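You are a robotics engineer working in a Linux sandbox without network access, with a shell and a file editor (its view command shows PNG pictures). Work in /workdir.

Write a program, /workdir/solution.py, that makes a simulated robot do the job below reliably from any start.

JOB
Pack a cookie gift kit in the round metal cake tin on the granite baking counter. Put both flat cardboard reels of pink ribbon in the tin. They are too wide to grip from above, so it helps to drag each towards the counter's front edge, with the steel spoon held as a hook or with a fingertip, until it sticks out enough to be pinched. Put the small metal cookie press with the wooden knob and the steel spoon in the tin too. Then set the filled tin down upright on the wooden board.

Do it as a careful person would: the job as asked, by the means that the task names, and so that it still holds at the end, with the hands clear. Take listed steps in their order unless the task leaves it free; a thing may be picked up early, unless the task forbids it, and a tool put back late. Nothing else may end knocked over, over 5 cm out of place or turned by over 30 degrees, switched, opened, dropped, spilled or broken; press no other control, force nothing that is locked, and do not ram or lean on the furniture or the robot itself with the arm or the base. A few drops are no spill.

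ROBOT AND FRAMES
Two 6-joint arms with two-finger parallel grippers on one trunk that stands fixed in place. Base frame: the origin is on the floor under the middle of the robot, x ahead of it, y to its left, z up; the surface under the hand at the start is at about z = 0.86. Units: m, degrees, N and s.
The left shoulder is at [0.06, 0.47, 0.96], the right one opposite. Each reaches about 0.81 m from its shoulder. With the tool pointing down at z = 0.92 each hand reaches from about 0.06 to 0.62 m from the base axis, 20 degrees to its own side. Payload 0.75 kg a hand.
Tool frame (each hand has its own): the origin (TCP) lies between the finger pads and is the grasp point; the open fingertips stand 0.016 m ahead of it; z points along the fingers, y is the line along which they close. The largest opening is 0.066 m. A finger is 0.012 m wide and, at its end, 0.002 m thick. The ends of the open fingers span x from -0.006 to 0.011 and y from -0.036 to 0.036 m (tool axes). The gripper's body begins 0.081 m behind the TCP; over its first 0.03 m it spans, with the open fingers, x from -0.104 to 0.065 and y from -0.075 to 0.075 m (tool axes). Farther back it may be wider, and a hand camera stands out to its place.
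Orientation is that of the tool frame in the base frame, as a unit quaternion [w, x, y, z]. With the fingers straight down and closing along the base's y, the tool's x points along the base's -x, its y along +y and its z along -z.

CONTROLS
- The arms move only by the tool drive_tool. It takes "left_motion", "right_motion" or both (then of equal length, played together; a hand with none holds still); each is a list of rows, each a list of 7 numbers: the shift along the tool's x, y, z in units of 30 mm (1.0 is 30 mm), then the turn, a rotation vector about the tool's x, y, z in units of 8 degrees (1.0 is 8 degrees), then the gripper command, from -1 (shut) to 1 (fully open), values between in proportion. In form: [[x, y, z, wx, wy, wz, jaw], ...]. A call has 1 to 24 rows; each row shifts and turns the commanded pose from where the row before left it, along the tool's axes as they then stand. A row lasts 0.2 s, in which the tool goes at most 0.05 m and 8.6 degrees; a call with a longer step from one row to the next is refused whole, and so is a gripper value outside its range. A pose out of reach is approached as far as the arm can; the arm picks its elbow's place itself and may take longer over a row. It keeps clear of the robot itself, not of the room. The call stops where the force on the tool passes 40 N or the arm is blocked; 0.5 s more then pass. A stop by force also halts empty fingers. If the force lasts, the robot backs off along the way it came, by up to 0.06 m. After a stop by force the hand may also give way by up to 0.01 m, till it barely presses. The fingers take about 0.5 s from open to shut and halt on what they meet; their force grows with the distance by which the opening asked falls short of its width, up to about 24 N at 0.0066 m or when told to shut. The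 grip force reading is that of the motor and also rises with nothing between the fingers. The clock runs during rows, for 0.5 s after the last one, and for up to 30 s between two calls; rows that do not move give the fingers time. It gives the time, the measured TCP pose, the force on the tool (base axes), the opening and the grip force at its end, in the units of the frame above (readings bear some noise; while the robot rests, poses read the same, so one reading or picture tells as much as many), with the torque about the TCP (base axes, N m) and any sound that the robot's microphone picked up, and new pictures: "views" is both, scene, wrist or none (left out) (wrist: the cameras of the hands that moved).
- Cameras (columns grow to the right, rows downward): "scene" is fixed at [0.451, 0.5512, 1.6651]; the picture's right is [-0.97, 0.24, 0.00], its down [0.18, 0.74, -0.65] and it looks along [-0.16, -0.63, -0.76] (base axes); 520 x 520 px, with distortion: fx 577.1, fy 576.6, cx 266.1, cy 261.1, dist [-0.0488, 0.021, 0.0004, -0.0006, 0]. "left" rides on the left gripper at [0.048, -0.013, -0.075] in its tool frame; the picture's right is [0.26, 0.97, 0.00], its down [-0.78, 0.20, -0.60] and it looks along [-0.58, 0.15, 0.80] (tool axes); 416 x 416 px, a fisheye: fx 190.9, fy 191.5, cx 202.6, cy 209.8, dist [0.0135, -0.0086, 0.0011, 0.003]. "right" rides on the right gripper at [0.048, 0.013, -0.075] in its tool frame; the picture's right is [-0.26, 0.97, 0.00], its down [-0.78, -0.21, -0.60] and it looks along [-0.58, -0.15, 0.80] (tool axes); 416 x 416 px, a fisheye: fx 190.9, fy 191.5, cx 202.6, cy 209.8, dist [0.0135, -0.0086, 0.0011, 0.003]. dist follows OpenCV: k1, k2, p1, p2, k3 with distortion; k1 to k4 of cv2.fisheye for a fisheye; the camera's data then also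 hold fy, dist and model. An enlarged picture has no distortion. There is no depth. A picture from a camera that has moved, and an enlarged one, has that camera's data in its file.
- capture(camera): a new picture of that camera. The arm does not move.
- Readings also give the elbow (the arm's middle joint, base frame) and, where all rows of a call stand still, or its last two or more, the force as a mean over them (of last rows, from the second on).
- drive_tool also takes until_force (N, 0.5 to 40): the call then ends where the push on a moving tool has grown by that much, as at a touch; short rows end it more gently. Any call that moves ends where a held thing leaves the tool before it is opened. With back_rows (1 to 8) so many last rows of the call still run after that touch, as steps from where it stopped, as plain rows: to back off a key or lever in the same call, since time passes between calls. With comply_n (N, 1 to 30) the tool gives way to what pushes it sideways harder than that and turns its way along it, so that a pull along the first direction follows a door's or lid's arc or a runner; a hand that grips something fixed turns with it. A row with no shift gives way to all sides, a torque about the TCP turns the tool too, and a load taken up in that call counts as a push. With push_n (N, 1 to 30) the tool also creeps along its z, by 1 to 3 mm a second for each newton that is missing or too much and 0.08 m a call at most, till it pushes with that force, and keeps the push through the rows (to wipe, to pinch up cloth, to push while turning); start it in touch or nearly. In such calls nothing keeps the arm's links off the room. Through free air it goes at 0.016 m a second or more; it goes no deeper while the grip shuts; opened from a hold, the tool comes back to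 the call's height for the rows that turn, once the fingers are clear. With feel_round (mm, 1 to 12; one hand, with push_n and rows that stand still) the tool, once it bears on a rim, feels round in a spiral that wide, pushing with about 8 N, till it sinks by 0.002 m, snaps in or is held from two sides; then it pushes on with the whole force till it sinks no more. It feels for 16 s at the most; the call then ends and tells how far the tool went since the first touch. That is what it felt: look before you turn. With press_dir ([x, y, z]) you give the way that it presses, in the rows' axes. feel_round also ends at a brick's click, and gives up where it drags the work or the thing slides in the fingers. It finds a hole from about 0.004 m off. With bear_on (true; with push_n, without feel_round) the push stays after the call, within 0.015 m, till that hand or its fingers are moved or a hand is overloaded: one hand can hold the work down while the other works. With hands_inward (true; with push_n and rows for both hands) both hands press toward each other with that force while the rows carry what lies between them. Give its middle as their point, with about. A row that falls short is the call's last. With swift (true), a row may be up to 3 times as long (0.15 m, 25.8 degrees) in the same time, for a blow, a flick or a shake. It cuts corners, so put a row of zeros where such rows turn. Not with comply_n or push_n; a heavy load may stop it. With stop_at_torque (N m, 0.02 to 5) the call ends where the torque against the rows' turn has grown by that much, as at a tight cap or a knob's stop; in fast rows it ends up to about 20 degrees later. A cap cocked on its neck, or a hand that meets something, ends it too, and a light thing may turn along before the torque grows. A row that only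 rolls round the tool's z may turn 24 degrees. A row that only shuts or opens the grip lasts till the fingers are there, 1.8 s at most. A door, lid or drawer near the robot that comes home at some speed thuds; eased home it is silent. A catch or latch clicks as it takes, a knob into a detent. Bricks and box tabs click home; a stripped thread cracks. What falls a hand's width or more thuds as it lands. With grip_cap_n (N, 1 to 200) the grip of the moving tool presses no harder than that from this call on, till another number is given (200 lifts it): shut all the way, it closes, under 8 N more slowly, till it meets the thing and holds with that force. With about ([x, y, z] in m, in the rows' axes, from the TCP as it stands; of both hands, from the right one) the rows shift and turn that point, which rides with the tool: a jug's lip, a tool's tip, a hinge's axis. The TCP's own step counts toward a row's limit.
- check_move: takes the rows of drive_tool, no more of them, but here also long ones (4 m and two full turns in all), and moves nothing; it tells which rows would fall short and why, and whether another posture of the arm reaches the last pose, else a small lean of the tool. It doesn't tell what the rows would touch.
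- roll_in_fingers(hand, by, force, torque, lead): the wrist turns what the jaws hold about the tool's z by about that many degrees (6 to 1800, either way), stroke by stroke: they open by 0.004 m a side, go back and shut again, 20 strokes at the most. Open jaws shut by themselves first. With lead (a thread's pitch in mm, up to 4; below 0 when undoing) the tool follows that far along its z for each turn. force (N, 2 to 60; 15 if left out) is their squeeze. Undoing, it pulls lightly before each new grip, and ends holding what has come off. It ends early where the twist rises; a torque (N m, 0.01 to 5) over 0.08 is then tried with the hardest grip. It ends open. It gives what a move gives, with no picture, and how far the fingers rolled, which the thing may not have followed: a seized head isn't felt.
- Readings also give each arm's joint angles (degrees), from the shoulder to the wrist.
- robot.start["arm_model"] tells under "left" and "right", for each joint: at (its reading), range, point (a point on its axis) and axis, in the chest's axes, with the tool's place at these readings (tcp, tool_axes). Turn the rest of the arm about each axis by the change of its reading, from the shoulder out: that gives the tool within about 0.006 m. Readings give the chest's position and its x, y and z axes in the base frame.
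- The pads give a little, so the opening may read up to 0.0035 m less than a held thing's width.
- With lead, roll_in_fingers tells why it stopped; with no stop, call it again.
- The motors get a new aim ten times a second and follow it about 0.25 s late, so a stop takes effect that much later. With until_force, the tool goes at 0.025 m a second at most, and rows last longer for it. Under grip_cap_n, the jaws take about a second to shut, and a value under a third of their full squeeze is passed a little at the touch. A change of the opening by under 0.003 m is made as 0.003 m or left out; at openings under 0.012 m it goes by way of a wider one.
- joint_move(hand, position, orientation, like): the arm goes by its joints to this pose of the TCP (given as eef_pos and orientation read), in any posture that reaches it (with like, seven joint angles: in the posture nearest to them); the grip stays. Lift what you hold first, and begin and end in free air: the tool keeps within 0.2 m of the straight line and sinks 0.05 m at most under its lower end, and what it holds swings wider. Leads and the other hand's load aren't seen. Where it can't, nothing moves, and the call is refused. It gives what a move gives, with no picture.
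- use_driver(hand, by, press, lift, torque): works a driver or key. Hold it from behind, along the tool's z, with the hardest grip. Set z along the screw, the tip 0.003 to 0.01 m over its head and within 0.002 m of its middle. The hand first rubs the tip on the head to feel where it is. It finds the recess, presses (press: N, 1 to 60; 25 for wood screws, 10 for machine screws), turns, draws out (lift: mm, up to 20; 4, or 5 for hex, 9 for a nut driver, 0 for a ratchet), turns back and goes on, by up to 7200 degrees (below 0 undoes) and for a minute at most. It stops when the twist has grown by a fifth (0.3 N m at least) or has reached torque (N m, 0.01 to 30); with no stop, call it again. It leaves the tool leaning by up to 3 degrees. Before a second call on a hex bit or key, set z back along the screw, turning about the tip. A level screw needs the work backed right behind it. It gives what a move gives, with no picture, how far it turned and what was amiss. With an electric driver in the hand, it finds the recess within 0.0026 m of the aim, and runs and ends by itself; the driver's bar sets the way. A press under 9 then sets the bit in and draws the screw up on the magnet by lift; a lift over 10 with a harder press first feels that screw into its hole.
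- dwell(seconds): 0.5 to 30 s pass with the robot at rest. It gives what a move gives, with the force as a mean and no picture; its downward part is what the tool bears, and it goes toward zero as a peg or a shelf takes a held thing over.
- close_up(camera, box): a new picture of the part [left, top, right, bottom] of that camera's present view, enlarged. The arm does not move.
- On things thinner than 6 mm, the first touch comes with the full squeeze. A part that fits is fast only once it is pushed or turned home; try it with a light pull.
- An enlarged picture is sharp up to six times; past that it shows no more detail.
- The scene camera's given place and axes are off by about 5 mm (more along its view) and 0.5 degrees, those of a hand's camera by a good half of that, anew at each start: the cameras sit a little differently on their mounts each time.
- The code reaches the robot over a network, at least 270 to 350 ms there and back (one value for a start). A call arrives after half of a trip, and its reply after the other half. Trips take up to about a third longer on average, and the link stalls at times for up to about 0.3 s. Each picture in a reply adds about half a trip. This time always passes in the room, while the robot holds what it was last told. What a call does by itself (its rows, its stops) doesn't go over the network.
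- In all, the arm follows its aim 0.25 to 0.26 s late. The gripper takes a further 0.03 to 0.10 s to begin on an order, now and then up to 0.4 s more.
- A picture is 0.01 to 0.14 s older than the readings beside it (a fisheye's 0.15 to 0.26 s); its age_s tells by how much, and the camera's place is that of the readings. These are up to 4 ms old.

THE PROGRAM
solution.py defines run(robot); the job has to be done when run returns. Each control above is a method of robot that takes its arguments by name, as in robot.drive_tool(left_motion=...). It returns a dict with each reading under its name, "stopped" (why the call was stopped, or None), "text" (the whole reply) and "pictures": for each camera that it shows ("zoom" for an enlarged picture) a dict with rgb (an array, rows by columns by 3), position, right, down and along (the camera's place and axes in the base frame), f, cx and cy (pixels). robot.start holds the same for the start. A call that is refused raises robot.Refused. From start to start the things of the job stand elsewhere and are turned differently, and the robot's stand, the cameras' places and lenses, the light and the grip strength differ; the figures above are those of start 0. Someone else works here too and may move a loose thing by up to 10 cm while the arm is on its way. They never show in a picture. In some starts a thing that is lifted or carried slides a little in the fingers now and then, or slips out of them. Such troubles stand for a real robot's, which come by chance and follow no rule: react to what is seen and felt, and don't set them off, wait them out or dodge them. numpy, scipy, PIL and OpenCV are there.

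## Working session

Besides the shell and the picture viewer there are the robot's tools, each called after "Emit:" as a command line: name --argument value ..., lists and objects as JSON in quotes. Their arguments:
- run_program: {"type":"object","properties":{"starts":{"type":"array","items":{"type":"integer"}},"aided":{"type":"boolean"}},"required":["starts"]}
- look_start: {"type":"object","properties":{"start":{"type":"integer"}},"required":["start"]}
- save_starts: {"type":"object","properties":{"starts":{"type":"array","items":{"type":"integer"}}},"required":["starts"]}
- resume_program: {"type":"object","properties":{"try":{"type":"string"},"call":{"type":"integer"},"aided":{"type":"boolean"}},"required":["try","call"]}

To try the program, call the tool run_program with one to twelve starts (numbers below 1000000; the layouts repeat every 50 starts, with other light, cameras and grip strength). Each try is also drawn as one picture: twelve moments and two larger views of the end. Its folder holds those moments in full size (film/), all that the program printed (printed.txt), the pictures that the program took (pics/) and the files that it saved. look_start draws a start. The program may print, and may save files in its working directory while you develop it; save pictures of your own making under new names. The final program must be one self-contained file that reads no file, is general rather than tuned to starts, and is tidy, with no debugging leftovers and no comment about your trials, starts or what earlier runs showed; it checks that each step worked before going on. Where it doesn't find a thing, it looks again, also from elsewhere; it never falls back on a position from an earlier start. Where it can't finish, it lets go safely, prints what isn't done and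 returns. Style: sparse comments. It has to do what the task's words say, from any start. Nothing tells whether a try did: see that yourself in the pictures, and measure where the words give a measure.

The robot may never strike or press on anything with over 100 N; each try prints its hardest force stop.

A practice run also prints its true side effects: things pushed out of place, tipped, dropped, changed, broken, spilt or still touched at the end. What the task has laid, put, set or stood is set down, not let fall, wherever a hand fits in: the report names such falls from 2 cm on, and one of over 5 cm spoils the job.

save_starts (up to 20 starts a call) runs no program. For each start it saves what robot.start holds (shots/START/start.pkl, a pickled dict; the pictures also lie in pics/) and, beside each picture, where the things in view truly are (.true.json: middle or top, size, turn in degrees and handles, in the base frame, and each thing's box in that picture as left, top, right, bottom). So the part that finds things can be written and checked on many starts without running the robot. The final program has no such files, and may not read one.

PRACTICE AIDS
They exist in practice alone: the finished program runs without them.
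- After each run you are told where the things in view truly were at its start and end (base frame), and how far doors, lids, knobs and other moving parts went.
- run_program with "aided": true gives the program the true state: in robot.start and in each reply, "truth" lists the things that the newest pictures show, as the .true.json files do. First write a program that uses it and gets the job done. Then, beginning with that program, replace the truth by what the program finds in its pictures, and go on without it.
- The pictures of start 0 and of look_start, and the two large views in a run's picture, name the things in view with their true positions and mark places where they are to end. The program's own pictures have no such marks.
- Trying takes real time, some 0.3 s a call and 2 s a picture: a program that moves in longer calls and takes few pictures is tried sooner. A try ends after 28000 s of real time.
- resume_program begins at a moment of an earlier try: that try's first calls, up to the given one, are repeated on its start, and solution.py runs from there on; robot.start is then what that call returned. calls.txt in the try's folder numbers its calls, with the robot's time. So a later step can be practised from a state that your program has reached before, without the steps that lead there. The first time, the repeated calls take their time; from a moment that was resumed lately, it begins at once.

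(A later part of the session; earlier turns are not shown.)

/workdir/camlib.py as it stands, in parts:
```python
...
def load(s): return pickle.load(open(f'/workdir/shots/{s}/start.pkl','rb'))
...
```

View /workdir/pics/a.png

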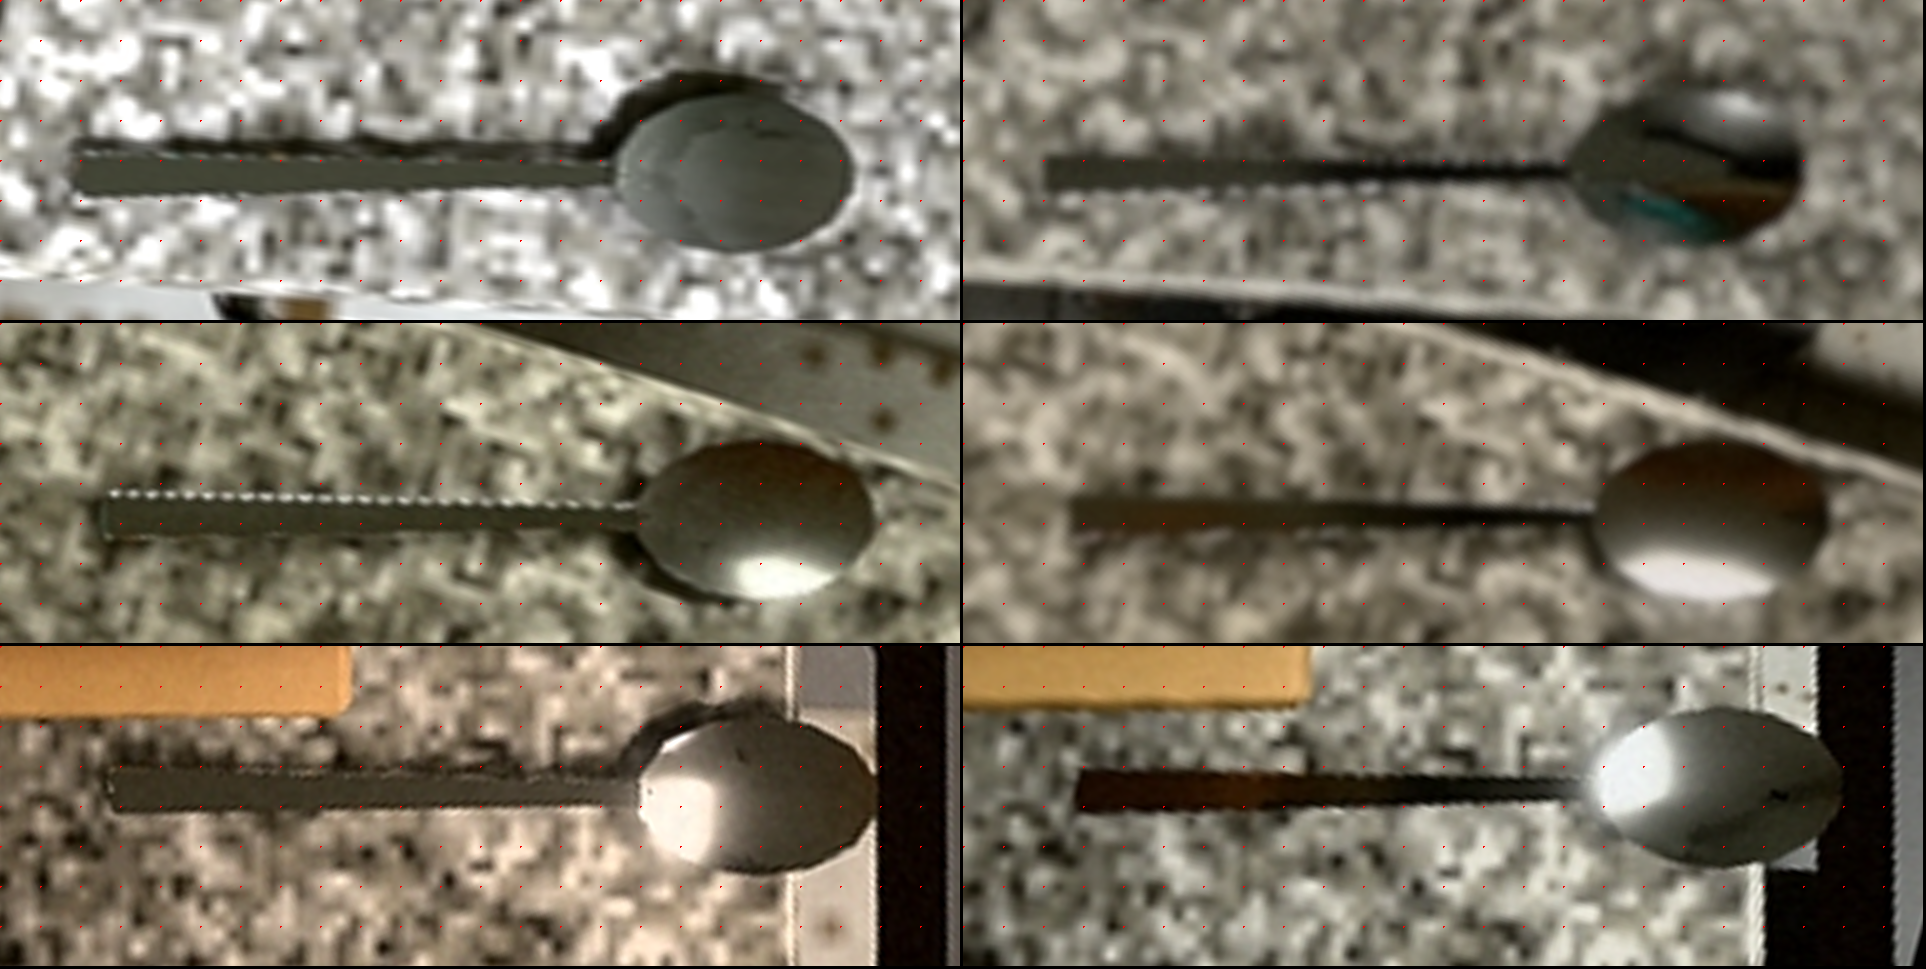

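```bash
cd /workdir && ls && ls src dev runs && cat src/00_head.py src/10_view.py
```

```text
camlib.py
dev
pics
reg0.py
runs
shots
solution.py
src
start0
summ.py
dev:
base.py
cam_part.py
devtools.py
e1.py
e2.py
e3.py
e4.py
fitfinger.py
offline.py
plotlib.py

runs:
003_start18
004_start18
004_start8
005_start1
005_start2
006_start1
006_start13
006_start16
006_start19
006_start26
006_start7

src:
00_head.py
10_view.py
20_arm.py
25_hand.py
"""Pack two ribbon reels, a cookie press and a spoon in a cake tin, and set the tin on the board."""
import itertools

import cv2
import numpy as np
from scipy.ndimage import map_coordinates
from scipy.optimize import least_squares, minimize
from scipy.spatial.transform import Rotation

TOP = 0.86
UP = np.array([0.0, 0.0, 1.0])
DOWN = np.diag([-1.0, 1.0, -1.0])
MAX_OPEN = 0.066
TIP = 0.016

REEL_R, REEL_H = 0.036, 0.022
TIN_R, TIN_H = 0.090, 0.060
PRESS_R, PRESS_H, STAR_H, KNOB_R = 0.030, 0.040, 0.012, 0.009
SPOON_L = 0.19
BOARD_L, BOARD_W, BOARD_H = 0.23, 0.14, 0.012


class Trouble(Exception):
    """A step did not work out."""


def unit(v):
    v = np.asarray(v, float)
    return v / np.linalg.norm(v, axis=-1, keepdims=True)


def turn(axis, degrees):
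    return cv2.Rodrigues(np.asarray(axis, float) * np.radians(degrees))[0]


def rotvec(R):
    return Rotation.from_matrix(R).as_rotvec()


def heading(degrees):
    a = np.radians(degrees)
    return np.stack([np.cos(a), np.sin(a), np.zeros_like(a)], -1)


def bearing(v):
    return float(np.degrees(np.arctan2(v[1], v[0])))


def wrap(degrees):
    return (degrees + 180) % 360 - 180


def at(xy, z):
    return np.array([xy[0], xy[1], z], float)


def apart(a, b):
    return float(np.hypot(a[0] - b[0], a[1] - b[1]))


def angle_about(axis, a, b):
    a, b = a - axis * (a @ axis), b - axis * (b @ axis)
    return float(np.degrees(np.arctan2(axis @ np.cross(a, b), a @ b)))


def tool_frame(yaw, lean=0.0, roll=0.0):
    """Fingers down, then leaning toward the heading `yaw`, then rolled about themselves."""
    return turn(UP, yaw) @ turn([0, -1, 0], lean) @ DOWN @ turn(UP, roll)


def blur(image, sigma):
    return cv2.GaussianBlur(image, (0, 0), sigma)


# ---------------------------------------------------------------- pictures

class View:
    """A picture with its camera's pose."""

    def __init__(self, pic):
        self.rgb = np.ascontiguousarray(pic["rgb"])
        self.p = np.array(pic["position"], float)
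        self.R = Rotation.from_matrix(np.stack([pic["right"], pic["down"], pic["along"]], 1)).as_matrix()
        self.f = np.array([pic["f"], pic.get("fy", pic["f"])], float)
        self.c = np.array([pic["cx"], pic["cy"]], float)
        self.fisheye = pic.get("model") == "fisheye"
        self.k = np.array(pic.get("dist", np.zeros(5)), float)
        self.size = self.rgb.shape[0]
        self.balance = np.ones(3, np.float32)
        self.located = 0
        self.usable = np.zeros(self.rgb.shape[:2], np.uint8)
        if self.fisheye:
            cv2.circle(self.usable, tuple(int(v) for v in self.c), int(0.52 * self.size), 1, -1)
        else:
            self.usable[:] = 1
        self.usable[:2] = self.usable[-2:] = self.usable[:, :2] = self.usable[:, -2:] = 0

    def _stretch(self, r2):
        k = self.k
        if self.fisheye:
            return 1 + r2 * (k[0] + r2 * (k[1] + r2 * (k[2] + r2 * k[3])))
        return 1 + r2 * (k[0] + r2 * (k[1] + r2 * k[4]))

    def pixels_local(self, c):
        r = np.hypot(c[..., 0], c[..., 1]) + 1e-12
        a = np.arctan2(r, c[..., 2])
        a = np.minimum(a, 1.5) if self.fisheye else np.tan(np.minimum(a, 1.35))
        return c[..., :2] * (a * self._stretch(a * a) / r)[..., None] * self.f + self.c

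    def pixels(self, points):
        return self.pixels_local((np.asarray(points, float) - self.p) @ self.R)

    def rays_local(self, uv):
        d = (np.asarray(uv, float) - self.c) / self.f
        r = np.hypot(d[..., 0], d[..., 1]) + 1e-12
        a = r
        for _ in range(6):
            a = r / self._stretch(a * a)
        if not self.fisheye:
            a = np.arctan(a)
        return np.concatenate([d * (np.sin(a) / r)[..., None], np.cos(a)[..., None]], -1)

    def on_level(self, uv, z):
        rays = self.rays_local(uv) @ self.R.T
        return self.p + rays * ((z - self.p[2]) / np.minimum(rays[..., 2:], -1e-3))

    def sample(self, image, points):
        """The values of a picture-sized array at points in space, and which of them are in view."""
        uv = self.pixels(points)
        flat = uv.reshape(-1, 2)
        values = map_coordinates(image, flat[:, ::-1].T, order=1, mode="nearest")
        seen = map_coordinates(self.usable, flat[:, ::-1].T, order=0)
        return values.reshape(uv.shape[:-1]), seen.reshape(uv.shape[:-1]) > 0

    def plan_view(self, grid, z):
        """The picture as seen from straight above at height z: colours, pixels, and pixels per millimetre."""
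        uv = self.pixels(grid.points(z)).astype(np.float32)
        rgb = cv2.remap(self.rgb, uv[..., 0], uv[..., 1], cv2.INTER_CUBIC).astype(np.float32)
        du, dv = np.gradient(uv, axis=0), np.gradient(uv, axis=1)
        area = np.abs(du[..., 0] * dv[..., 1] - du[..., 1] * dv[..., 0])
        finest = np.sqrt((du ** 2).sum(-1) + (dv ** 2).sum(-1) + 1e-12)
        detail = area / finest * (1.41e-3 / grid.step)
        return rgb, uv, detail * cv2.remap(self.usable, uv[..., 0], uv[..., 1], cv2.INTER_NEAREST)


class Grid:
    """A level lattice: rows run along x, columns along y."""

    def __init__(self, x0, x1, y0, y1, step=0.001):
        self.origin, self.step = np.array([x0, y0], float), step
        self.shape = (int(round((x1 - x0) / step)), int(round((y1 - y0) / step)))

    @classmethod
    def around(cls, xy, half, step=0.001):
        return cls(xy[0] - half, xy[0] + half, xy[1] - half, xy[1] + half, step)

    def points(self, z):
        i, j = np.ogrid[:self.shape[0], :self.shape[1]]
        return np.stack(np.broadcast_arrays(self.origin[0] + i * self.step, self.origin[1] + j * self.step, z), -1)

    def place(self, ij):
        return self.origin + np.asarray(ij, float) * self.step

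    def index(self, xy):
        return (np.asarray(xy, float)[..., :2] - self.origin) / self.step

    def read(self, image, xy):
        ij = self.index(xy)
        return map_coordinates(image, ij.reshape(-1, 2).T, order=1, mode="nearest").reshape(ij.shape[:-1])


def log_grey(rgb):
    return np.log(np.maximum(rgb.mean(-1), 0).astype(np.float32) + 12)


def speckle(rgb):
    """The granite's pattern in a 1 mm plan view, levelled to unit contrast."""
    g = log_grey(rgb)
    d = np.clip(blur(g, 1.1) - blur(g, 4.5), -0.4, 0.4)
    return d / np.sqrt(blur(d * d, 7) + 0.025 ** 2)


class Counter:
    """A map of the granite's pattern. The arms' readings are some degrees off; this map tells where a camera is."""
    PATCH = 14

    def __init__(self):
        self.grid = Grid(0.14, 0.76, -0.56, 0.46)
        self.total = np.zeros(self.grid.shape, np.float32)
        self.weight = np.zeros(self.grid.shape, np.float32)
        self.pattern = self.total.copy()

    def add(self, view, trust=1.0):
        rgb, _, detail = view.plan_view(self.grid, TOP)
        pattern = speckle(rgb)
        weight = cv2.erode(np.clip(detail - 0.25, 0, 0.6).astype(np.float32), np.ones((7, 7))) * trust
        weight *= blur((np.abs(pattern) > 0.5).astype(np.float32), 4) ** 2
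        self.total += pattern * weight
        self.weight += weight
        self.pattern = self.total / (self.weight + 1e-3)

    def _matches(self, view, search):
        h, whole = self.PATCH, self.grid
        span = int(np.clip(2600 * (view.p[2] - TOP), 130, 330))
        centre = whole.index(view.p).astype(int)
        lo, hi = np.maximum(centre - span, 0), np.minimum(centre + span, whole.shape)
        if (hi - lo < 4 * h).any():
            return np.zeros((0, 3)), np.zeros((0, 2))
        a, b = whole.place(lo), whole.place(hi)
        rgb, uv, detail = view.plan_view(Grid(a[0], b[0], a[1], b[1]), TOP)
        pattern = speckle(rgb)
        good = cv2.erode((detail > 0.22).astype(np.uint8), np.ones((2 * h + 1, 2 * h + 1)), borderValue=0)
        good = (good > 0) & (cv2.blur((np.abs(pattern) > 0.5).astype(np.float32), (2 * h, 2 * h)) > 0.45)
        pitch = int(np.clip(np.sqrt(good.sum() / 220), 6, 30))
        padded = cv2.copyMakeBorder(self.pattern, *[search] * 4, cv2.BORDER_CONSTANT)
        places, pixels = [], []
        for i, j in np.argwhere(good[::pitch, ::pitch]) * pitch:
            mi, mj = i + lo[0], j + lo[1]
            fit = cv2.matchTemplate(padded[mi - h:mi + h + 2 * search + 1, mj - h:mj + h + 2 * search + 1],
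                                    pattern[i - h:i + h + 1, j - h:j + h + 1], cv2.TM_CCOEFF_NORMED)
            u, v = np.unravel_index(fit.argmax(), fit.shape)
            if fit[u, v] < 0.5 or not (0 < u < 2 * search and 0 < v < 2 * search):
                continue
            du = (fit[u + 1, v] - fit[u - 1, v]) / (4 * fit[u, v] - 2 * fit[u + 1, v] - 2 * fit[u - 1, v] + 1e-9)
            dv = (fit[u, v + 1] - fit[u, v - 1]) / (4 * fit[u, v] - 2 * fit[u, v + 1] - 2 * fit[u, v - 1] + 1e-9)
            places.append(at(whole.place([mi + u + du - search, mj + v + dv - search]), TOP))
            pixels.append(uv[i, j])
        return np.array(places).reshape(-1, 3), np.array(pixels).reshape(-1, 2)

    def locate(self, view, search):
        """Correct the view's pose by the map. Returns the number of patches that agree, 0 on failure."""
        p0, R0 = view.p, view.R
        v = np.zeros(6)
        for reach, scales in ((search, (8, 3, 1)), (8, (2, 0.8)), (3, (0.5,))):
            places, pixels = self._matches(view, reach)
            if len(places) < 8:
                break
            rays = view.rays_local(pixels) @ R0.T

            def misfit(v):
                d = rays @ cv2.Rodrigues(v[3:])[0].T
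                p = p0 + v[:3]
                hit = p + d * ((TOP - p[2]) / np.minimum(d[:, 2:], -1e-3))
                return np.r_[1000 * (hit - places)[:, :2].ravel(), v[:3] / 0.03, v[3:] / 0.1]

            for scale in scales:
                v = least_squares(misfit, v, loss="cauchy", f_scale=scale, x_scale=[1e-3] * 3 + [5e-3] * 3).x
            view.p, view.R = p0 + v[:3], cv2.Rodrigues(v[3:])[0] @ R0
        else:
            agree = np.hypot(*misfit(v)[:-6].reshape(-1, 2).T) < 1.2
            if agree.sum() >= max(14, 0.4 * len(agree)) and np.ptp(places[agree], axis=0).max() > 0.04:
                return int(agree.sum())
        view.p, view.R = p0, R0
        return 0
```

```bash
cd /workdir && cat src/20_arm.py src/25_hand.py dev/devtools.py dev/offline.py dev/e4.py
```

```text
# ---------------------------------------------------------------- arms

class Chain:
    """Forward and inverse kinematics of one arm, in the elbow-up posture."""
    JOINTS = [0, 1, 3, 4, 5, 6]

    def __init__(self, model, chest, chest_axes):
        B = np.array(chest_axes, float).T
        self.q0 = np.array(model["at"])[self.JOINTS]
        self.range = np.array(model["range"])[self.JOINTS]
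        self.point = np.array(model["point"])[self.JOINTS] @ B.T + chest
        self.axis = unit(np.array(model["axis"])[self.JOINTS] @ B.T)
        self.p0 = B @ model["tcp"] + chest
        self.R0 = Rotation.from_matrix(B @ np.array(model["tool_axes"]).T).as_matrix()
        self.shoulder, self.elbow, self.wrist = self.point[1], self.point[2], self.point[4]
        self.upper = np.linalg.norm(self.elbow - self.shoulder)
        self.fore = np.linalg.norm(self.wrist - self.elbow)
        self.to_wrist = self.R0.T @ (self.wrist - self.p0)

    def forward(self, q):
        p, R = self.p0, self.R0
        for i in range(5, -1, -1):
            T = turn(self.axis[i], q[i] - self.q0[i])
            p, R = self.point[i] + T @ (p - self.point[i]), T @ R
        return p, R

    def inverse(self, p, R):
        a, S, E, W = self.axis, self.shoulder, self.elbow, self.wrist
        w = p + R @ self.to_wrist
        bend = (self.upper ** 2 + self.fore ** 2 - (w - S) @ (w - S)) / (2 * self.upper * self.fore)
        if abs(bend) >= 1:
            return None
        d1 = angle_about(a[0], W - S, w - S)
        now = angle_about(a[2], S - E, W - E)
        d3 = np.sign(now) * np.degrees(np.arccos(bend)) - now
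        T1, T3 = turn(a[0], d1), turn(a[2], d3)
        d2 = angle_about(a[1], E + T3 @ (W - E) - S, T1.T @ (w - S))
        M = (T1 @ turn(a[1], d2) @ T3).T @ R @ self.R0.T
        now = angle_about(a[4], a[3], a[5])
        d5 = np.sign(now) * np.degrees(np.arccos(np.clip(a[3] @ M @ a[5], -1, 1))) - now
        T5 = turn(a[4], d5)
        d4 = angle_about(a[3], T5 @ a[5], M @ a[5])
        d6 = angle_about(a[5], a[4], (turn(a[3], d4) @ T5).T @ M @ a[4])
        return wrap(self.q0 + [d1, d2, d3, d4, d5, d6])

    def margin(self, q):
        """Degrees left to the nearest joint limit, stretched elbow or straight wrist."""
        if q is None:
            return -90.0
        return float(min((q - self.range[:, 0]).min(), (self.range[:, 1] - q).min(),
                         0.6 * (q[2] - 10), 0.6 * (q[4] - 12)))


def finger_corners(width, side):
    """The corners of one finger's sections from the tip backward, in tool axes: (section, corner, xyz)."""
    sections = [(TIP, -0.0012, 0.0082, 0.0, 0.002), (-0.005, -0.009, 0.014, 0.002, 0.014),
                (-0.045, -0.023, 0.026, 0.006, 0.027), (-0.058, -0.027, 0.031, 0.007, 0.029),
                (-0.081, -0.018, 0.024, 0.008, 0.030)]
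    return np.array([[(x, side * (width / 2 + y), z) for x, y in ((x0, y0), (x1, y0), (x1, y1), (x0, y1))]
                     for z, x0, x1, y0, y1 in sections])


class Hand:
    """One arm. Poses passed in and out are true ones, in the frame of the counter's map."""
    # How far each joint trails its command while it turns up or down (degrees).
    TRAIL = np.array([[0.12, 0.68, 0.38, 0.15, 0.05, 0.2], [-0.08, -1.25, -0.42, -0.15, -0.25, -0.1]])
    # The outline of an open finger as its camera sees it.
    OUTLINE = [((-0.0211, 0.0383, -0.04), (-0.0011, 0.0329, TIP), 14), ((-0.0011, 0.0329, TIP), (0.0082, 0.0329, TIP), 8),
               ((0.0082, 0.0349, TIP), (0.012, 0.0469, -0.005), 12)]

    def __init__(self, robot, name, counter):
        start = robot.start
        self.robot, self.name, self.counter = robot, name, counter
        self.side = 1 if name == "left" else -1
        self.chain = Chain(start["arm_model"][name], np.array(start["chest position"]), start["chest axes"])
        self.read(start)
        self.aim_p, self.aim_R = self.read_p, self.read_R
        self.jaw = 1.0
        self.rising, self.trim = np.ones(6, bool), np.zeros(6)
        self.stopped = None
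        view = View(start["pictures"][name])
        self.cam_p = np.array([0.0483, -0.0128 * self.side, -0.075])
        self.cam_R = self.read_R.T @ view.R
        self.fixes = []
        self.offsets = np.zeros(9)
        self.rest_p, self.rest_R = np.zeros(3), np.eye(3)
        self.open_views = [view]
        self.calibrate()

    def read(self, reply):
        w, x, y, z = reply[self.name + "_orientation"]
        self.read_p = np.array(reply[self.name + "_eef_pos"], float)
        self.read_R = Rotation.from_quat([x, y, z, w]).as_matrix()
        self.q = np.array(reply[self.name + "_joint angles"], float)[Chain.JOINTS]
        self.width = reply[self.name + "_grip_width"]
        self.squeeze = reply[self.name + "_gripper_force"]
        self.force = np.array(reply[self.name + "_force"], float)

    def calibrate(self):
        """Find where the camera sits on the hand, from the outline of the open fingers."""
        view = self.open_views[0]
        grey = blur(log_grey(np.mean([v.rgb for v in self.open_views], 0)), 0.7)
        points, along, sides = [], [], []
        for side, (a, b, n) in itertools.product((-1, 1), self.OUTLINE):
            a, b = np.multiply(a, [1, side, 1]), np.multiply(b, [1, side, 1])
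            points += [a + (b - a) * (k + 0.8) / (n + 0.6) for k in range(n)]
            along += [0.01 * (b - a)] * n
            sides += [side] * n
        points, along, sides = np.array(points), np.array(along), np.array(sides)

        def contrast(cam, gap):
            c = points - cam[..., None, :]
            uv = view.pixels_local(c @ self.cam_R)
            e = unit(view.pixels_local((c + along) @ self.cam_R) - uv)
            out = gap * sides[:, None] * np.stack([e[..., 1], -e[..., 0]], -1)
            a, b = (map_coordinates(grey, np.moveaxis(u[..., ::-1], -1, 0), order=1) for u in (uv + out, uv - out))
            return np.tanh(2 * (a - b)).mean(-1) + 0.3 * (a - b).mean(-1)

        steps = np.arange(-10, 10.1, 1.25) * 1e-3
        tries = [0.0483, -0.0128 * self.side, -0.075] + np.array(list(itertools.product(steps, steps, steps)))
        best = tries[contrast(tries, 2.0).argmax()] * 1e3
        self.cam_p = 1e-3 * minimize(lambda c: -contrast(c * 1e-3, 1.2), best, method="Nelder-Mead", options={
            "xatol": 0.05, "fatol": 1e-3, "initial_simplex": best + np.vstack([np.zeros(3), np.eye(3)])}).x
        note(self.name, "camera", mm(self.cam_p), contrast(self.cam_p, 1.2))  #DEV
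        if self.fixes:
            self._learn()

    def _error(self, q, offsets):
        p0, R0 = self.chain.forward(q)
        p1, R1 = self.chain.forward(q + offsets[:6])
        return p1 - p0 + offsets[6:], R1 @ R0.T

    def pose(self):
        dp, dR = self._error(self.q, self.offsets)
        return self.read_p + dp + self.rest_p, self.rest_R @ dR @ self.read_R

    def as_read(self, p, R):
        q = self.chain.inverse(p, R)
        dp, dR = self._error(self.q if q is None else q - self.offsets[:6], self.offsets)
        return p - dp - self.rest_p, dR.T @ self.rest_R.T @ R

    def _learn(self):
        """Fit joint offsets to the camera poses found so far, and keep what is left over at the last one."""
        prior = np.array([2.0] * 6 + [0.008] * 3)
        scale = np.array([0.0015] * 3 + [0.008] * 3)
        A, b = [np.diag(1 / prior)], [np.zeros(9)]
        for q, read_p, read_R, cam_p, cam_R in self.fixes[-24:]:
            R = cam_R @ self.cam_R.T
            p = cam_p - R @ self.cam_p
            dp, dR = self._error(q, self.offsets)
            J = np.zeros((6, 9))
            for i, e in enumerate(np.eye(9) * prior * 0.01):
                dp1, dR1 = self._error(q, self.offsets + e)
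                J[:, i] = np.r_[dp1 - dp, cv2.Rodrigues(dR1 @ dR.T)[0].ravel()] / e[i]
            A.append(J / scale[:, None])
            b.append((np.r_[p - read_p - dp, rotvec(R @ (dR @ read_R).T)] + J @ self.offsets) / scale)
        self.offsets = np.linalg.lstsq(np.vstack(A), np.concatenate(b), rcond=None)[0]
        dp, dR = self._error(q, self.offsets)
        self.rest_p, self.rest_R = p - read_p - dp, R @ (dR @ read_R).T

    def _hide_fingers(self, view, cam_R):
        for side in (-1, 1):
            corners = finger_corners(self.width, side)
            for a, b in zip(corners, corners[1:]):
                for t in (0, 0.25, 0.5, 0.75):
                    piece = np.vstack([a + t * (b - a), a + (t + 0.25) * (b - a)])
                    uv = view.pixels_local((piece - self.cam_p) @ cam_R)
                    cv2.fillConvexPoly(view.usable, cv2.convexHull(np.clip(uv, -5e3, 5e3).astype(np.int32)), 0)
        view.usable = cv2.erode(view.usable, np.ones((5, 5)))

    def look(self):
        """A picture from the hand at rest; where it shows enough granite, it also corrects the hand's pose."""
        reply = self.drive([[0.0] * 6 + [self.jaw]] * 2, views="wrist")
        view = View(reply["pictures"].get(self.name) or self.robot.capture(camera=self.name)["pictures"][self.name])
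        p, R = self.pose()
        before = p, R  #DEV
        view.p, view.R = p + R @ self.cam_p, R @ self.cam_R
        self._hide_fingers(view, self.cam_R)
        view.located = self.counter.locate(view, 14 if len(self.fixes) > 1 else 40) or self.counter.locate(view, 55)
        if view.located:
            self.fixes.append((self.q, self.read_p, self.read_R, view.p, view.R))
            self._learn()
        p, R = self.pose()  #DEV
        note(self.name, "look", len(LOG), view.located, "pos", p.round(4), "surprise", mm(p - before[0]), deg(R @ before[1].T), "hidden", mm(p - self.read_p), deg(R @ self.read_R.T))  #DEV
        keep("look", self, view, truth=reply.get("truth"))  #DEV
        return view

    def zoom(self, view, point, radius):
        """An enlarged part of the picture just taken."""
        half = np.clip(radius / np.linalg.norm(point - view.p) * view.f[0] * 1.1, view.size / 12, view.size / 3)
        u, v = np.clip(view.pixels(point), half, view.size - half)
        reply = self.robot.close_up(camera=self.name, box=[int(u - half), int(v - half), int(u + half), int(v + half)])
        near = View(reply["pictures"]["zoom"])
        near.p, near.R, near.located = view.p, view.R, view.located
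        uv = view.pixels_local(near.rays_local(np.stack(np.meshgrid(*[np.arange(near.size)] * 2), -1))).astype(np.float32)
        near.usable &= cv2.remap(view.usable, uv[..., 0], uv[..., 1], cv2.INTER_NEAREST)
        near.balance = view.balance
        keep("zoom", self, near)  #DEV
        return near

    def drive(self, rows, **options):
        for i in range(0, len(rows), 24):
            reply = self.robot.drive_tool(**{self.name + "_motion": rows[i:i + 24]}, **options)
            self.read(reply)
            self.stopped = reply["stopped"]
            if self.stopped:
                note(self.name, "STOPPED", self.stopped, self.force, self.width)  #DEV
                self.aim_p, self.aim_R = self.read_p, self.read_R
                break
        return reply

    def between(self, start, end, step):
        """Poses along a straight line, rolling the way round that the last joint allows."""
        (p0, R0), (p1, R1) = start, end
        swing = np.cross(R0[:, 2], R1[:, 2])
        size = np.degrees(np.arctan2(np.linalg.norm(swing), R0[:, 2] @ R1[:, 2]))
        axis = unit(swing + 1e-12)
        roll = angle_about(R1[:, 2], turn(axis, size) @ R0[:, 0], R1[:, 0])

        def poses(n):
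            return [(p0 + t * (p1 - p0), turn(axis, t * size) @ R0 @ turn(UP, t * roll)) for t in np.arange(1, n + 1) / n]

        if abs(roll) > 20:
            joints = [self.chain.inverse(*pose) for pose in [start] + poses(8)]
            if np.abs(np.diff([q[5] for q in joints if q is not None])).max(initial=0) > 180:
                roll -= np.sign(roll) * 360
        return poses(int(np.ceil(max(np.linalg.norm(p1 - p0) / step, np.hypot(size, roll) / min(7.0, 300 * step), 1))))

    def _trail(self):
        return np.where(self.rising, *self.TRAIL)

    def follow(self, poses, step=0.03, **options):
        """Drive through the poses, leading each joint by its friction. False if the move was stopped."""
        rows, here, held = [], (self.read_p, self.read_R), self.q
        for pose in poses:
            there = self.as_read(np.asarray(pose[0], float), pose[1])
            for p, R in self.between(here, there, step):
                q = self.chain.inverse(p, R)
                if q is not None:
                    moving = np.abs(q - held) > 0.08
                    self.rising, held = np.where(moving, q > held, self.rising), np.where(moving, q, held)
                    p, R = self.chain.forward(q + self._trail() + self.trim)
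                spin = rotvec(self.aim_R.T @ R)
                n = int(np.ceil(max(np.linalg.norm(p - self.aim_p) / 0.048, np.degrees(np.linalg.norm(spin)) / 8.4, 1)))
                shift = (p - self.aim_p) / n
                for _ in range(n):
                    rows.append([float(v) for v in (*self.aim_R.T @ shift / 0.03, *np.degrees(spin) / n / 8, self.jaw)])
                    self.aim_p, self.aim_R = self.aim_p + shift, self.aim_R @ cv2.Rodrigues(spin / n)[0]
            here = there
        self.drive(rows, **options)
        note(self.name, "move", np.round(poses[-1][0], 4), "err", mm(self.pose()[0] - poses[-1][0]), deg(self.pose()[1] @ poses[-1][1].T), "F", self.force, "w", self.width, self.squeeze)  #DEV
        return not self.stopped

    def feel_sag(self):
        """In free air: take what the joints now trail beyond their friction as the sag to make up for."""
        aim = self.chain.inverse(self.aim_p, self.aim_R)
        if aim is not None:
            self.trim = np.clip(aim - self.q - self._trail(), -5, 5)

    def reach(self, p, R, step=0.02, within=0.0015, tries=4):
        """Go to a pose in free air, and work off what is left."""
        for _ in range(tries):
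            if not self.follow([(p, R)], step):
                return False
            self.feel_sag()
            now_p, now_R = self.pose()
            if np.linalg.norm(now_p - p) < within and np.linalg.norm(rotvec(now_R @ R.T)) < 12 * within:
                break
        return True

    def set_jaws(self, opening, rows=1, **options):
        self.jaw = float(np.clip(2 * opening / MAX_OPEN - 1, -1, 1))
        self.drive([[0.0] * 6 + [self.jaw]] * rows, **options)
        note(self.name, "jaws", opening, "w", self.width, self.squeeze, "pos", self.pose()[0].round(4), "F", self.force)  #DEV

import pickle, copy
LOG = []
CLOCK = [0.0]
NOTES = open("notes.txt", "w")
def note(*a): print(*a, file=NOTES, flush=True)
def mm(v): return (np.asarray(v) * 1000).round(1)
def deg(R): return np.degrees(rotvec(R)).round(1)
def keep(tag, hand, view, **kw):
    d = dict(tag=tag, view=dict(view.__dict__), **kw)
    if hand is not None:
        d.update(hand=hand.name, q=hand.q, read=(hand.read_p, hand.read_R), pose=hand.pose(), width=hand.width, cam=(hand.cam_p, hand.cam_R))
    LOG.append(d)
def dump(): pickle.dump(LOG, open('log.pkl', 'wb'))
def T(o, name): return [np.array(t['centre']) for t in o['truth'] if t['name'] == name]
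def scene_zoom(robot, X, half, tag='scene'):
    sc = View(robot.start['pictures']['scene'])
    u, v = sc.pixels(X); h = max(half / np.linalg.norm(X - sc.p) * sc.f[0], 30)
    u, v = np.clip([u, v], h, 520 - h)
    o = robot.close_up(camera='scene', box=[int(u - h), int(v - h), int(u + h), int(v + h)])
    z = View(o['pictures']['zoom']); keep(tag, None, z, truth=o.get('truth')); return z, o
import glob,pickle,json,time,sys
from PIL import Image,ImageDraw
for _f in sorted(glob.glob('/workdir/src/*.py')): exec(compile(open(_f).read(),_f,'exec'))
def note(*a): pass
def keep(*a,**k): pass
def mm(v): return (np.asarray(v) * 1000).round(1)
def deg(R): return np.degrees(rotvec(R)).round(1)
def mkview(d):
    v=View.__new__(View);v.__dict__.update(d['view'] if 'view' in d else d);return v
def loadlog(p): return pickle.load(open(glob.glob(f'/workdir/runs/{p}/log.pkl')[0],'rb'))
def start(s): return pickle.load(open(f'/workdir/shots/{s}/start.pkl','rb'))
def sheet(ims,cols,path='/workdir/pics/a.png'):
    ims=[i if isinstance(i,Image.Image) else Image.fromarray(np.clip(i,0,255).astype(np.uint8)) for i in ims]
    w=max(i.size[0] for i in ims)+3;h=max(i.size[1] for i in ims)+3
    o=Image.new('RGB',(w*cols,h*((len(ims)+cols-1)//cols)))
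    for k,i in enumerate(ims):o.paste(i,(w*(k%cols),h*(k//cols)))
    o.save(path)
np.set_printoptions(suppress=True,linewidth=170)

def run(robot):
    try: go(robot)
    finally: dump()
def go(robot):
    st=robot.start
    C=Counter();R=Hand(robot,'right',C);L=Hand(robot,'left',C)
    keep('start',None,View(st['pictures']['scene']),truth=st.get('truth'))
    for h in (R,L): h.follow([(np.array([0.10,0.27*h.side,1.12]),DOWN)],0.04)
    for y in (-0.22,0.12):
        z,_=scene_zoom(robot,np.array([0.41,y,TOP]),0.27,'map');C.add(z)
    for h,ys in ((R,((0.38,-0.28,0),(0.38,-0.10,0),(0.46,-0.14,10))),(L,((0.38,0.06,0),(0.33,0.17,0)))):
        for x,y,lean in ys:
            h.follow([(np.array([x,y,1.08]),tool_frame(0,lean))],0.04);v=h.look();h.open_views.append(v)
            if v.located: C.add(v)
        h.calibrate()
        if h is R:
            t=T(st,'round cake tin')[0]
            h.follow([(t+[-0.02,0,0.15],tool_frame(0,15))],0.04);v=h.look();h.zoom(v,t,0.12)
            t=T(st,'ribbon reel')[0]
            h.follow([(t+[0.035,0,0.12],DOWN)],0.04);v=h.look();h.zoom(v,t,0.08)
        else:
            t=T(st,'table spoon')[0]
            h.follow([(t+[0.03,0,0.14],DOWN)],0.04);v=h.look();h.zoom(v,t,0.12)
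            t=T(st,'star cookie press')[0]
            h.follow([(t+[-0.02,0.03,0.12],tool_frame(-50,25))],0.04);v=h.look();h.zoom(v,t,0.05)
        h.follow([(np.array([0.3,0.15*h.side,1.1]),DOWN),(np.array([0.10,0.27*h.side,1.12]),DOWN)],0.04)
```

```bash
cd /workdir && cat camlib.py | head -60; cat dev/plotlib.py; python3 -c "
import json,glob
print(json.dumps(json.load(open(sorted(glob.glob('shots/3/pics/*scene.true.json'))[0])),indent=None)[:3000])"; ls runs/006_start13 runs/006_start13/*/ | head -60
```

```text
import numpy as np, cv2, pickle, json
def load(s): return pickle.load(open(f'/workdir/shots/{s}/start.pkl','rb'))
def truth(s):
    T={}
    for c in ['scene','left','right']:
        for t in json.load(open(f'/workdir/shots/{s}/pics/000_{c}.true.json'))['things']:
            if 'centre' in t: T[(t['name'],tuple(t['centre']))]=t
    return list(T.values())
def Rc(p): return np.stack([p['right'],p['down'],p['along']],1)
def proj(p,X):
    X=np.asarray(X,float); c=(X-np.asarray(p['position']))@Rc(p)
    fy=p.get('fy',p['f']); m=p.get('model'); d=p.get('dist')
    if m=='fisheye':
        r=np.hypot(c[...,0],c[...,1])+1e-12; th=np.arctan2(r,c[...,2]); t2=th*th
        td=th*(1+t2*(d[0]+t2*(d[1]+t2*(d[2]+t2*d[3])))); x=c[...,0]/r*td; y=c[...,1]/r*td
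    else:
        z=np.maximum(c[...,2],1e-3); x=c[...,0]/z; y=c[...,1]/z
        if d is not None:
            r2=x*x+y*y; k=1+r2*(d[0]+r2*(d[1]+r2*d[4]))
            x,y=x*k+2*d[2]*x*y+d[3]*(r2+2*x*x), y*k+d[2]*(r2+2*y*y)+2*d[3]*x*y
    return np.stack([p['f']*x+p['cx'],fy*y+p['cy']],-1)
def ray(p,uv):
    uv=np.asarray(uv,float); fy=p.get('fy',p['f']); m=p.get('model'); d=p.get('dist')
    x=(uv[...,0]-p['cx'])/p['f']; y=(uv[...,1]-p['cy'])/fy
    if m=='fisheye':
        td=np.hypot(x,y)+1e-12; th=td.copy()
        for _ in range(8):
            t2=th*th; th=td/(1+t2*(d[0]+t2*(d[1]+t2*(d[2]+t2*d[3]))))
        c=np.stack([x/td*np.sin(th),y/td*np.sin(th),np.cos(th)],-1)
    else:
        x0,y0=x,y
        if d is not None:
            for _ in range(8):
                r2=x*x+y*y; k=1+r2*(d[0]+r2*(d[1]+r2*d[4]))
                x,y=(x0-2*d[2]*x*y-d[3]*(r2+2*x*x))/k,(y0-d[2]*(r2+2*y*y)-2*d[3]*x*y)/k
        c=np.stack([x,y,np.ones_like(x)],-1); c/=np.linalg.norm(c,axis=-1,keepdims=True)
    return c@Rc(p).T
def onplane(p,uv,z):
    r=ray(p,uv); o=np.asarray(p['position']); t=(z-o[2])/r[...,2]
    return o+r*t[...,None]
def top(p,z,x0,x1,y0,y1,res):
    xs=np.arange(x1,x0,-res); ys=np.arange(y1,y0,-res)
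    X=np.stack(np.broadcast_arrays(xs[:,None],ys[None,:],z),-1)
    uv=proj(p,X).astype(np.float32)
    return cv2.remap(p['rgb'],uv[...,0],uv[...,1],cv2.INTER_LINEAR)
def tri(obs):
    A=np.zeros((3,3));b=np.zeros(3)
    for p,uv in obs:
        r=ray(p,uv);M=np.eye(3)-np.outer(r,r);A+=M;b+=M@np.asarray(p['position'])
    return np.linalg.solve(A,b)
import numpy as np
from PIL import Image,ImageDraw
def scatter(series,xl,yl,size=(330,260),title=''):
    im=Image.new('RGB',size,'white');d=ImageDraw.Draw(im)
    X=lambda x:(x-xl[0])/(xl[1]-xl[0])*size[0];Y=lambda y:size[1]-(y-yl[0])/(yl[1]-yl[0])*size[1]
    for y in np.arange(np.ceil(yl[0]),yl[1],1): d.line([0,Y(y),size[0],Y(y)],fill=(200,200,200) if y else (0,0,0))
    d.line([X(0),0,X(0),size[1]],fill='black');d.text((3,3),title,fill='black')
    for xs,ys,c in series:
        for x,y in zip(xs,ys): d.ellipse([X(x)-2,Y(y)-2,X(x)+2,Y(y)+2],fill=c)
    return im
{"time_s": 0.0, "things": [{"name": "ribbon reel", "centre": [0.301, -0.07, 0.871], "size": [0.072, 0.068, 0.022], "yaw": 59.0, "tilt": 0, "foot_top_z": [0.86, 0.882], "box": [268, 299, 305, 332]}, {"name": "round cake tin", "centre": [0.48, -0.18, 0.89], "size": [0.171, 0.18, 0.06], "yaw": 90.0, "tilt": 0, "foot_top_z": [0.86, 0.92], "box": [343, 248, 406, 327]}, {"name": "ribbon reel", "centre": [0.262, -0.304, 0.871], "size": [0.072, 0.068, 0.022], "yaw": 62.0, "tilt": 0, "foot_top_z": [0.86, 0.882], "box": [356, 368, 399, 408]}, {"name": "star cookie press", "centre": [0.393, -0.03, 0.88], "size": [0.057, 0.054, 0.04], "yaw": 90.0, "tilt": 0, "foot_top_z": [0.86, 0.9], "box": [285, 270, 314, 298]}, {"name": "table spoon", "centre": [0.3, 0.02, 0.863], "size": [0.19, 0.04, 0.006], "yaw": 180.0, "tilt": 1, "foot_top_z": [0.858, 0.867], "box": [216, 275, 284, 323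]}, {"name": "wooden spice board", "centre": [0.45, 0.11, 0.866], "size": [0.23, 0.14, 0.012], "yaw": -180.0, "tilt": 0, "foot_top_z": [0.86, 0.872], "box": [209, 213, 323, 285]}, {"name": "dish of apricot glaze", "centre": [0.37, -0.42, 0.873], "size": [0.086, 0.09, 0.026], "yaw": 90.0, "tilt": 0, "foot_top_z": [0.86, 0.886], "box": [452, 360, 498, 405]}, {"name": "stand mixer bowl", "centre": [0.49, 0.28, 0.954], "size": [0.21, 0.18, 0.135], "yaw": -90.0, "tilt": 0, "foot_top_z": [0.886, 1.021], "box": [175, 132, 257, 213]}, {"name": "stand mixer tilt head", "centre": [0.548, 0.3, 1.15], "handles": [[0.399, 0.3, 1.16]], "moves": "turns", "axis": [0.0, 1.0, 0.0], "pivot": [0.65, 0.3, 1.1], "now": -0.0, "shut_open": [0.0, 55.0], "box": [172, 49, 281, 132]}, {"name": "plain layer gateau", "centre": [0.65, -0.38, 0.978], "size": [0.155, 0.155, 0.052], "yaw": 90.0, "tilt": 0, "foot_top_z": [0.952, 1.004], "box": [486, 220, 535, 289]}, {"name": "pastry brush", "centre": [0.37, -0.55, 0.866], "size": [0.206, 0.036, 0.011], "yaw": 180.0, "tilt": 0, "foot_top_z": [0.86, 0.871], "handles": [[0.409, -0.55, 0.865]], "box": [502, 425, 534, 475]}, {"name": "icing turntable plate", "centre": [0.65, -0.38, 0.946], "moves": "turns", "axis": [0.0, 0.0, 1.0], "pivot": [0.65, -0.38, 0.94], "now": 0.0, "shut_open": [0.0, 360.0], "box": [460, 228, 535, 309]}, {"name": "kitchen scale tare button", "centre": [0.604, -0.075, 0.879], "handles": [[0.604, -0.075, 0.881]], "moves": "slides", "axis": [0.0, 0.0, -1.0], "now": -0.0, "shut_open": [0.0, 0.002], "box": [373, 240, 381, 246]}, {"name": "baking counter second drawer", "centre": [0.408, -0.31, 0.716], "handles": [[0.198, -0.31, 0.75]], "moves": "slides", "axis": [-1.0, 0.0, 0.0], "now": 0.0, "shut_open": [0.0, 0.38], "box": [253, 347, 513,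 530]}, {"name": "stand mixer speed dial", "centre": [0.64, 0.244, 1.01], "handles": [[0.64, 0.238, 1.01]], "moves": "turns", "axis": [0.0, 1.0, 0.0], "pivot": [0.64, 0.254, 1.01], "now": 0.0, "shut_open": [0.0, 120.0], "box": [271, 132, 283, 146]}, {"name": "icing turntable", "centre": [0.65, -0.38, 0.9], "size": [0.145, 
runs/006_start13:
calls.txt
film
film.png
log.pkl
notes.txt
pics
printed.txt
solution.py

runs/006_start13/film/:
00_0s.png
01_5s.png
02_5s.png
03_12s.png
04_19s.png
05_24s.png
06_24s.png
07_31s.png
08_38s.png
09_44s.png
10_44s.png
11_49s.png

runs/006_start13/pics/:
000_left.json
000_left.png
000_right.json
000_right.png
000_scene.json
000_scene.png
003_zoom.json
003_zoom.png
004_zoom.json
004_zoom.png
007_right.json
007_right.png
010_right.json
010_right.png
012_right.json
012_right.png
015_right.json
015_right.png
016_zoom.json
016_zoom.png
018_right.json
018_right.png
020_zoom.json
020_zoom.png
024_left.json
024_left.png
026_left.json
026_left.png
029_left.json
029_left.png
030_zoom.json
030_zoom.png
032_left.json
032_left.png
034_zoom.json
```

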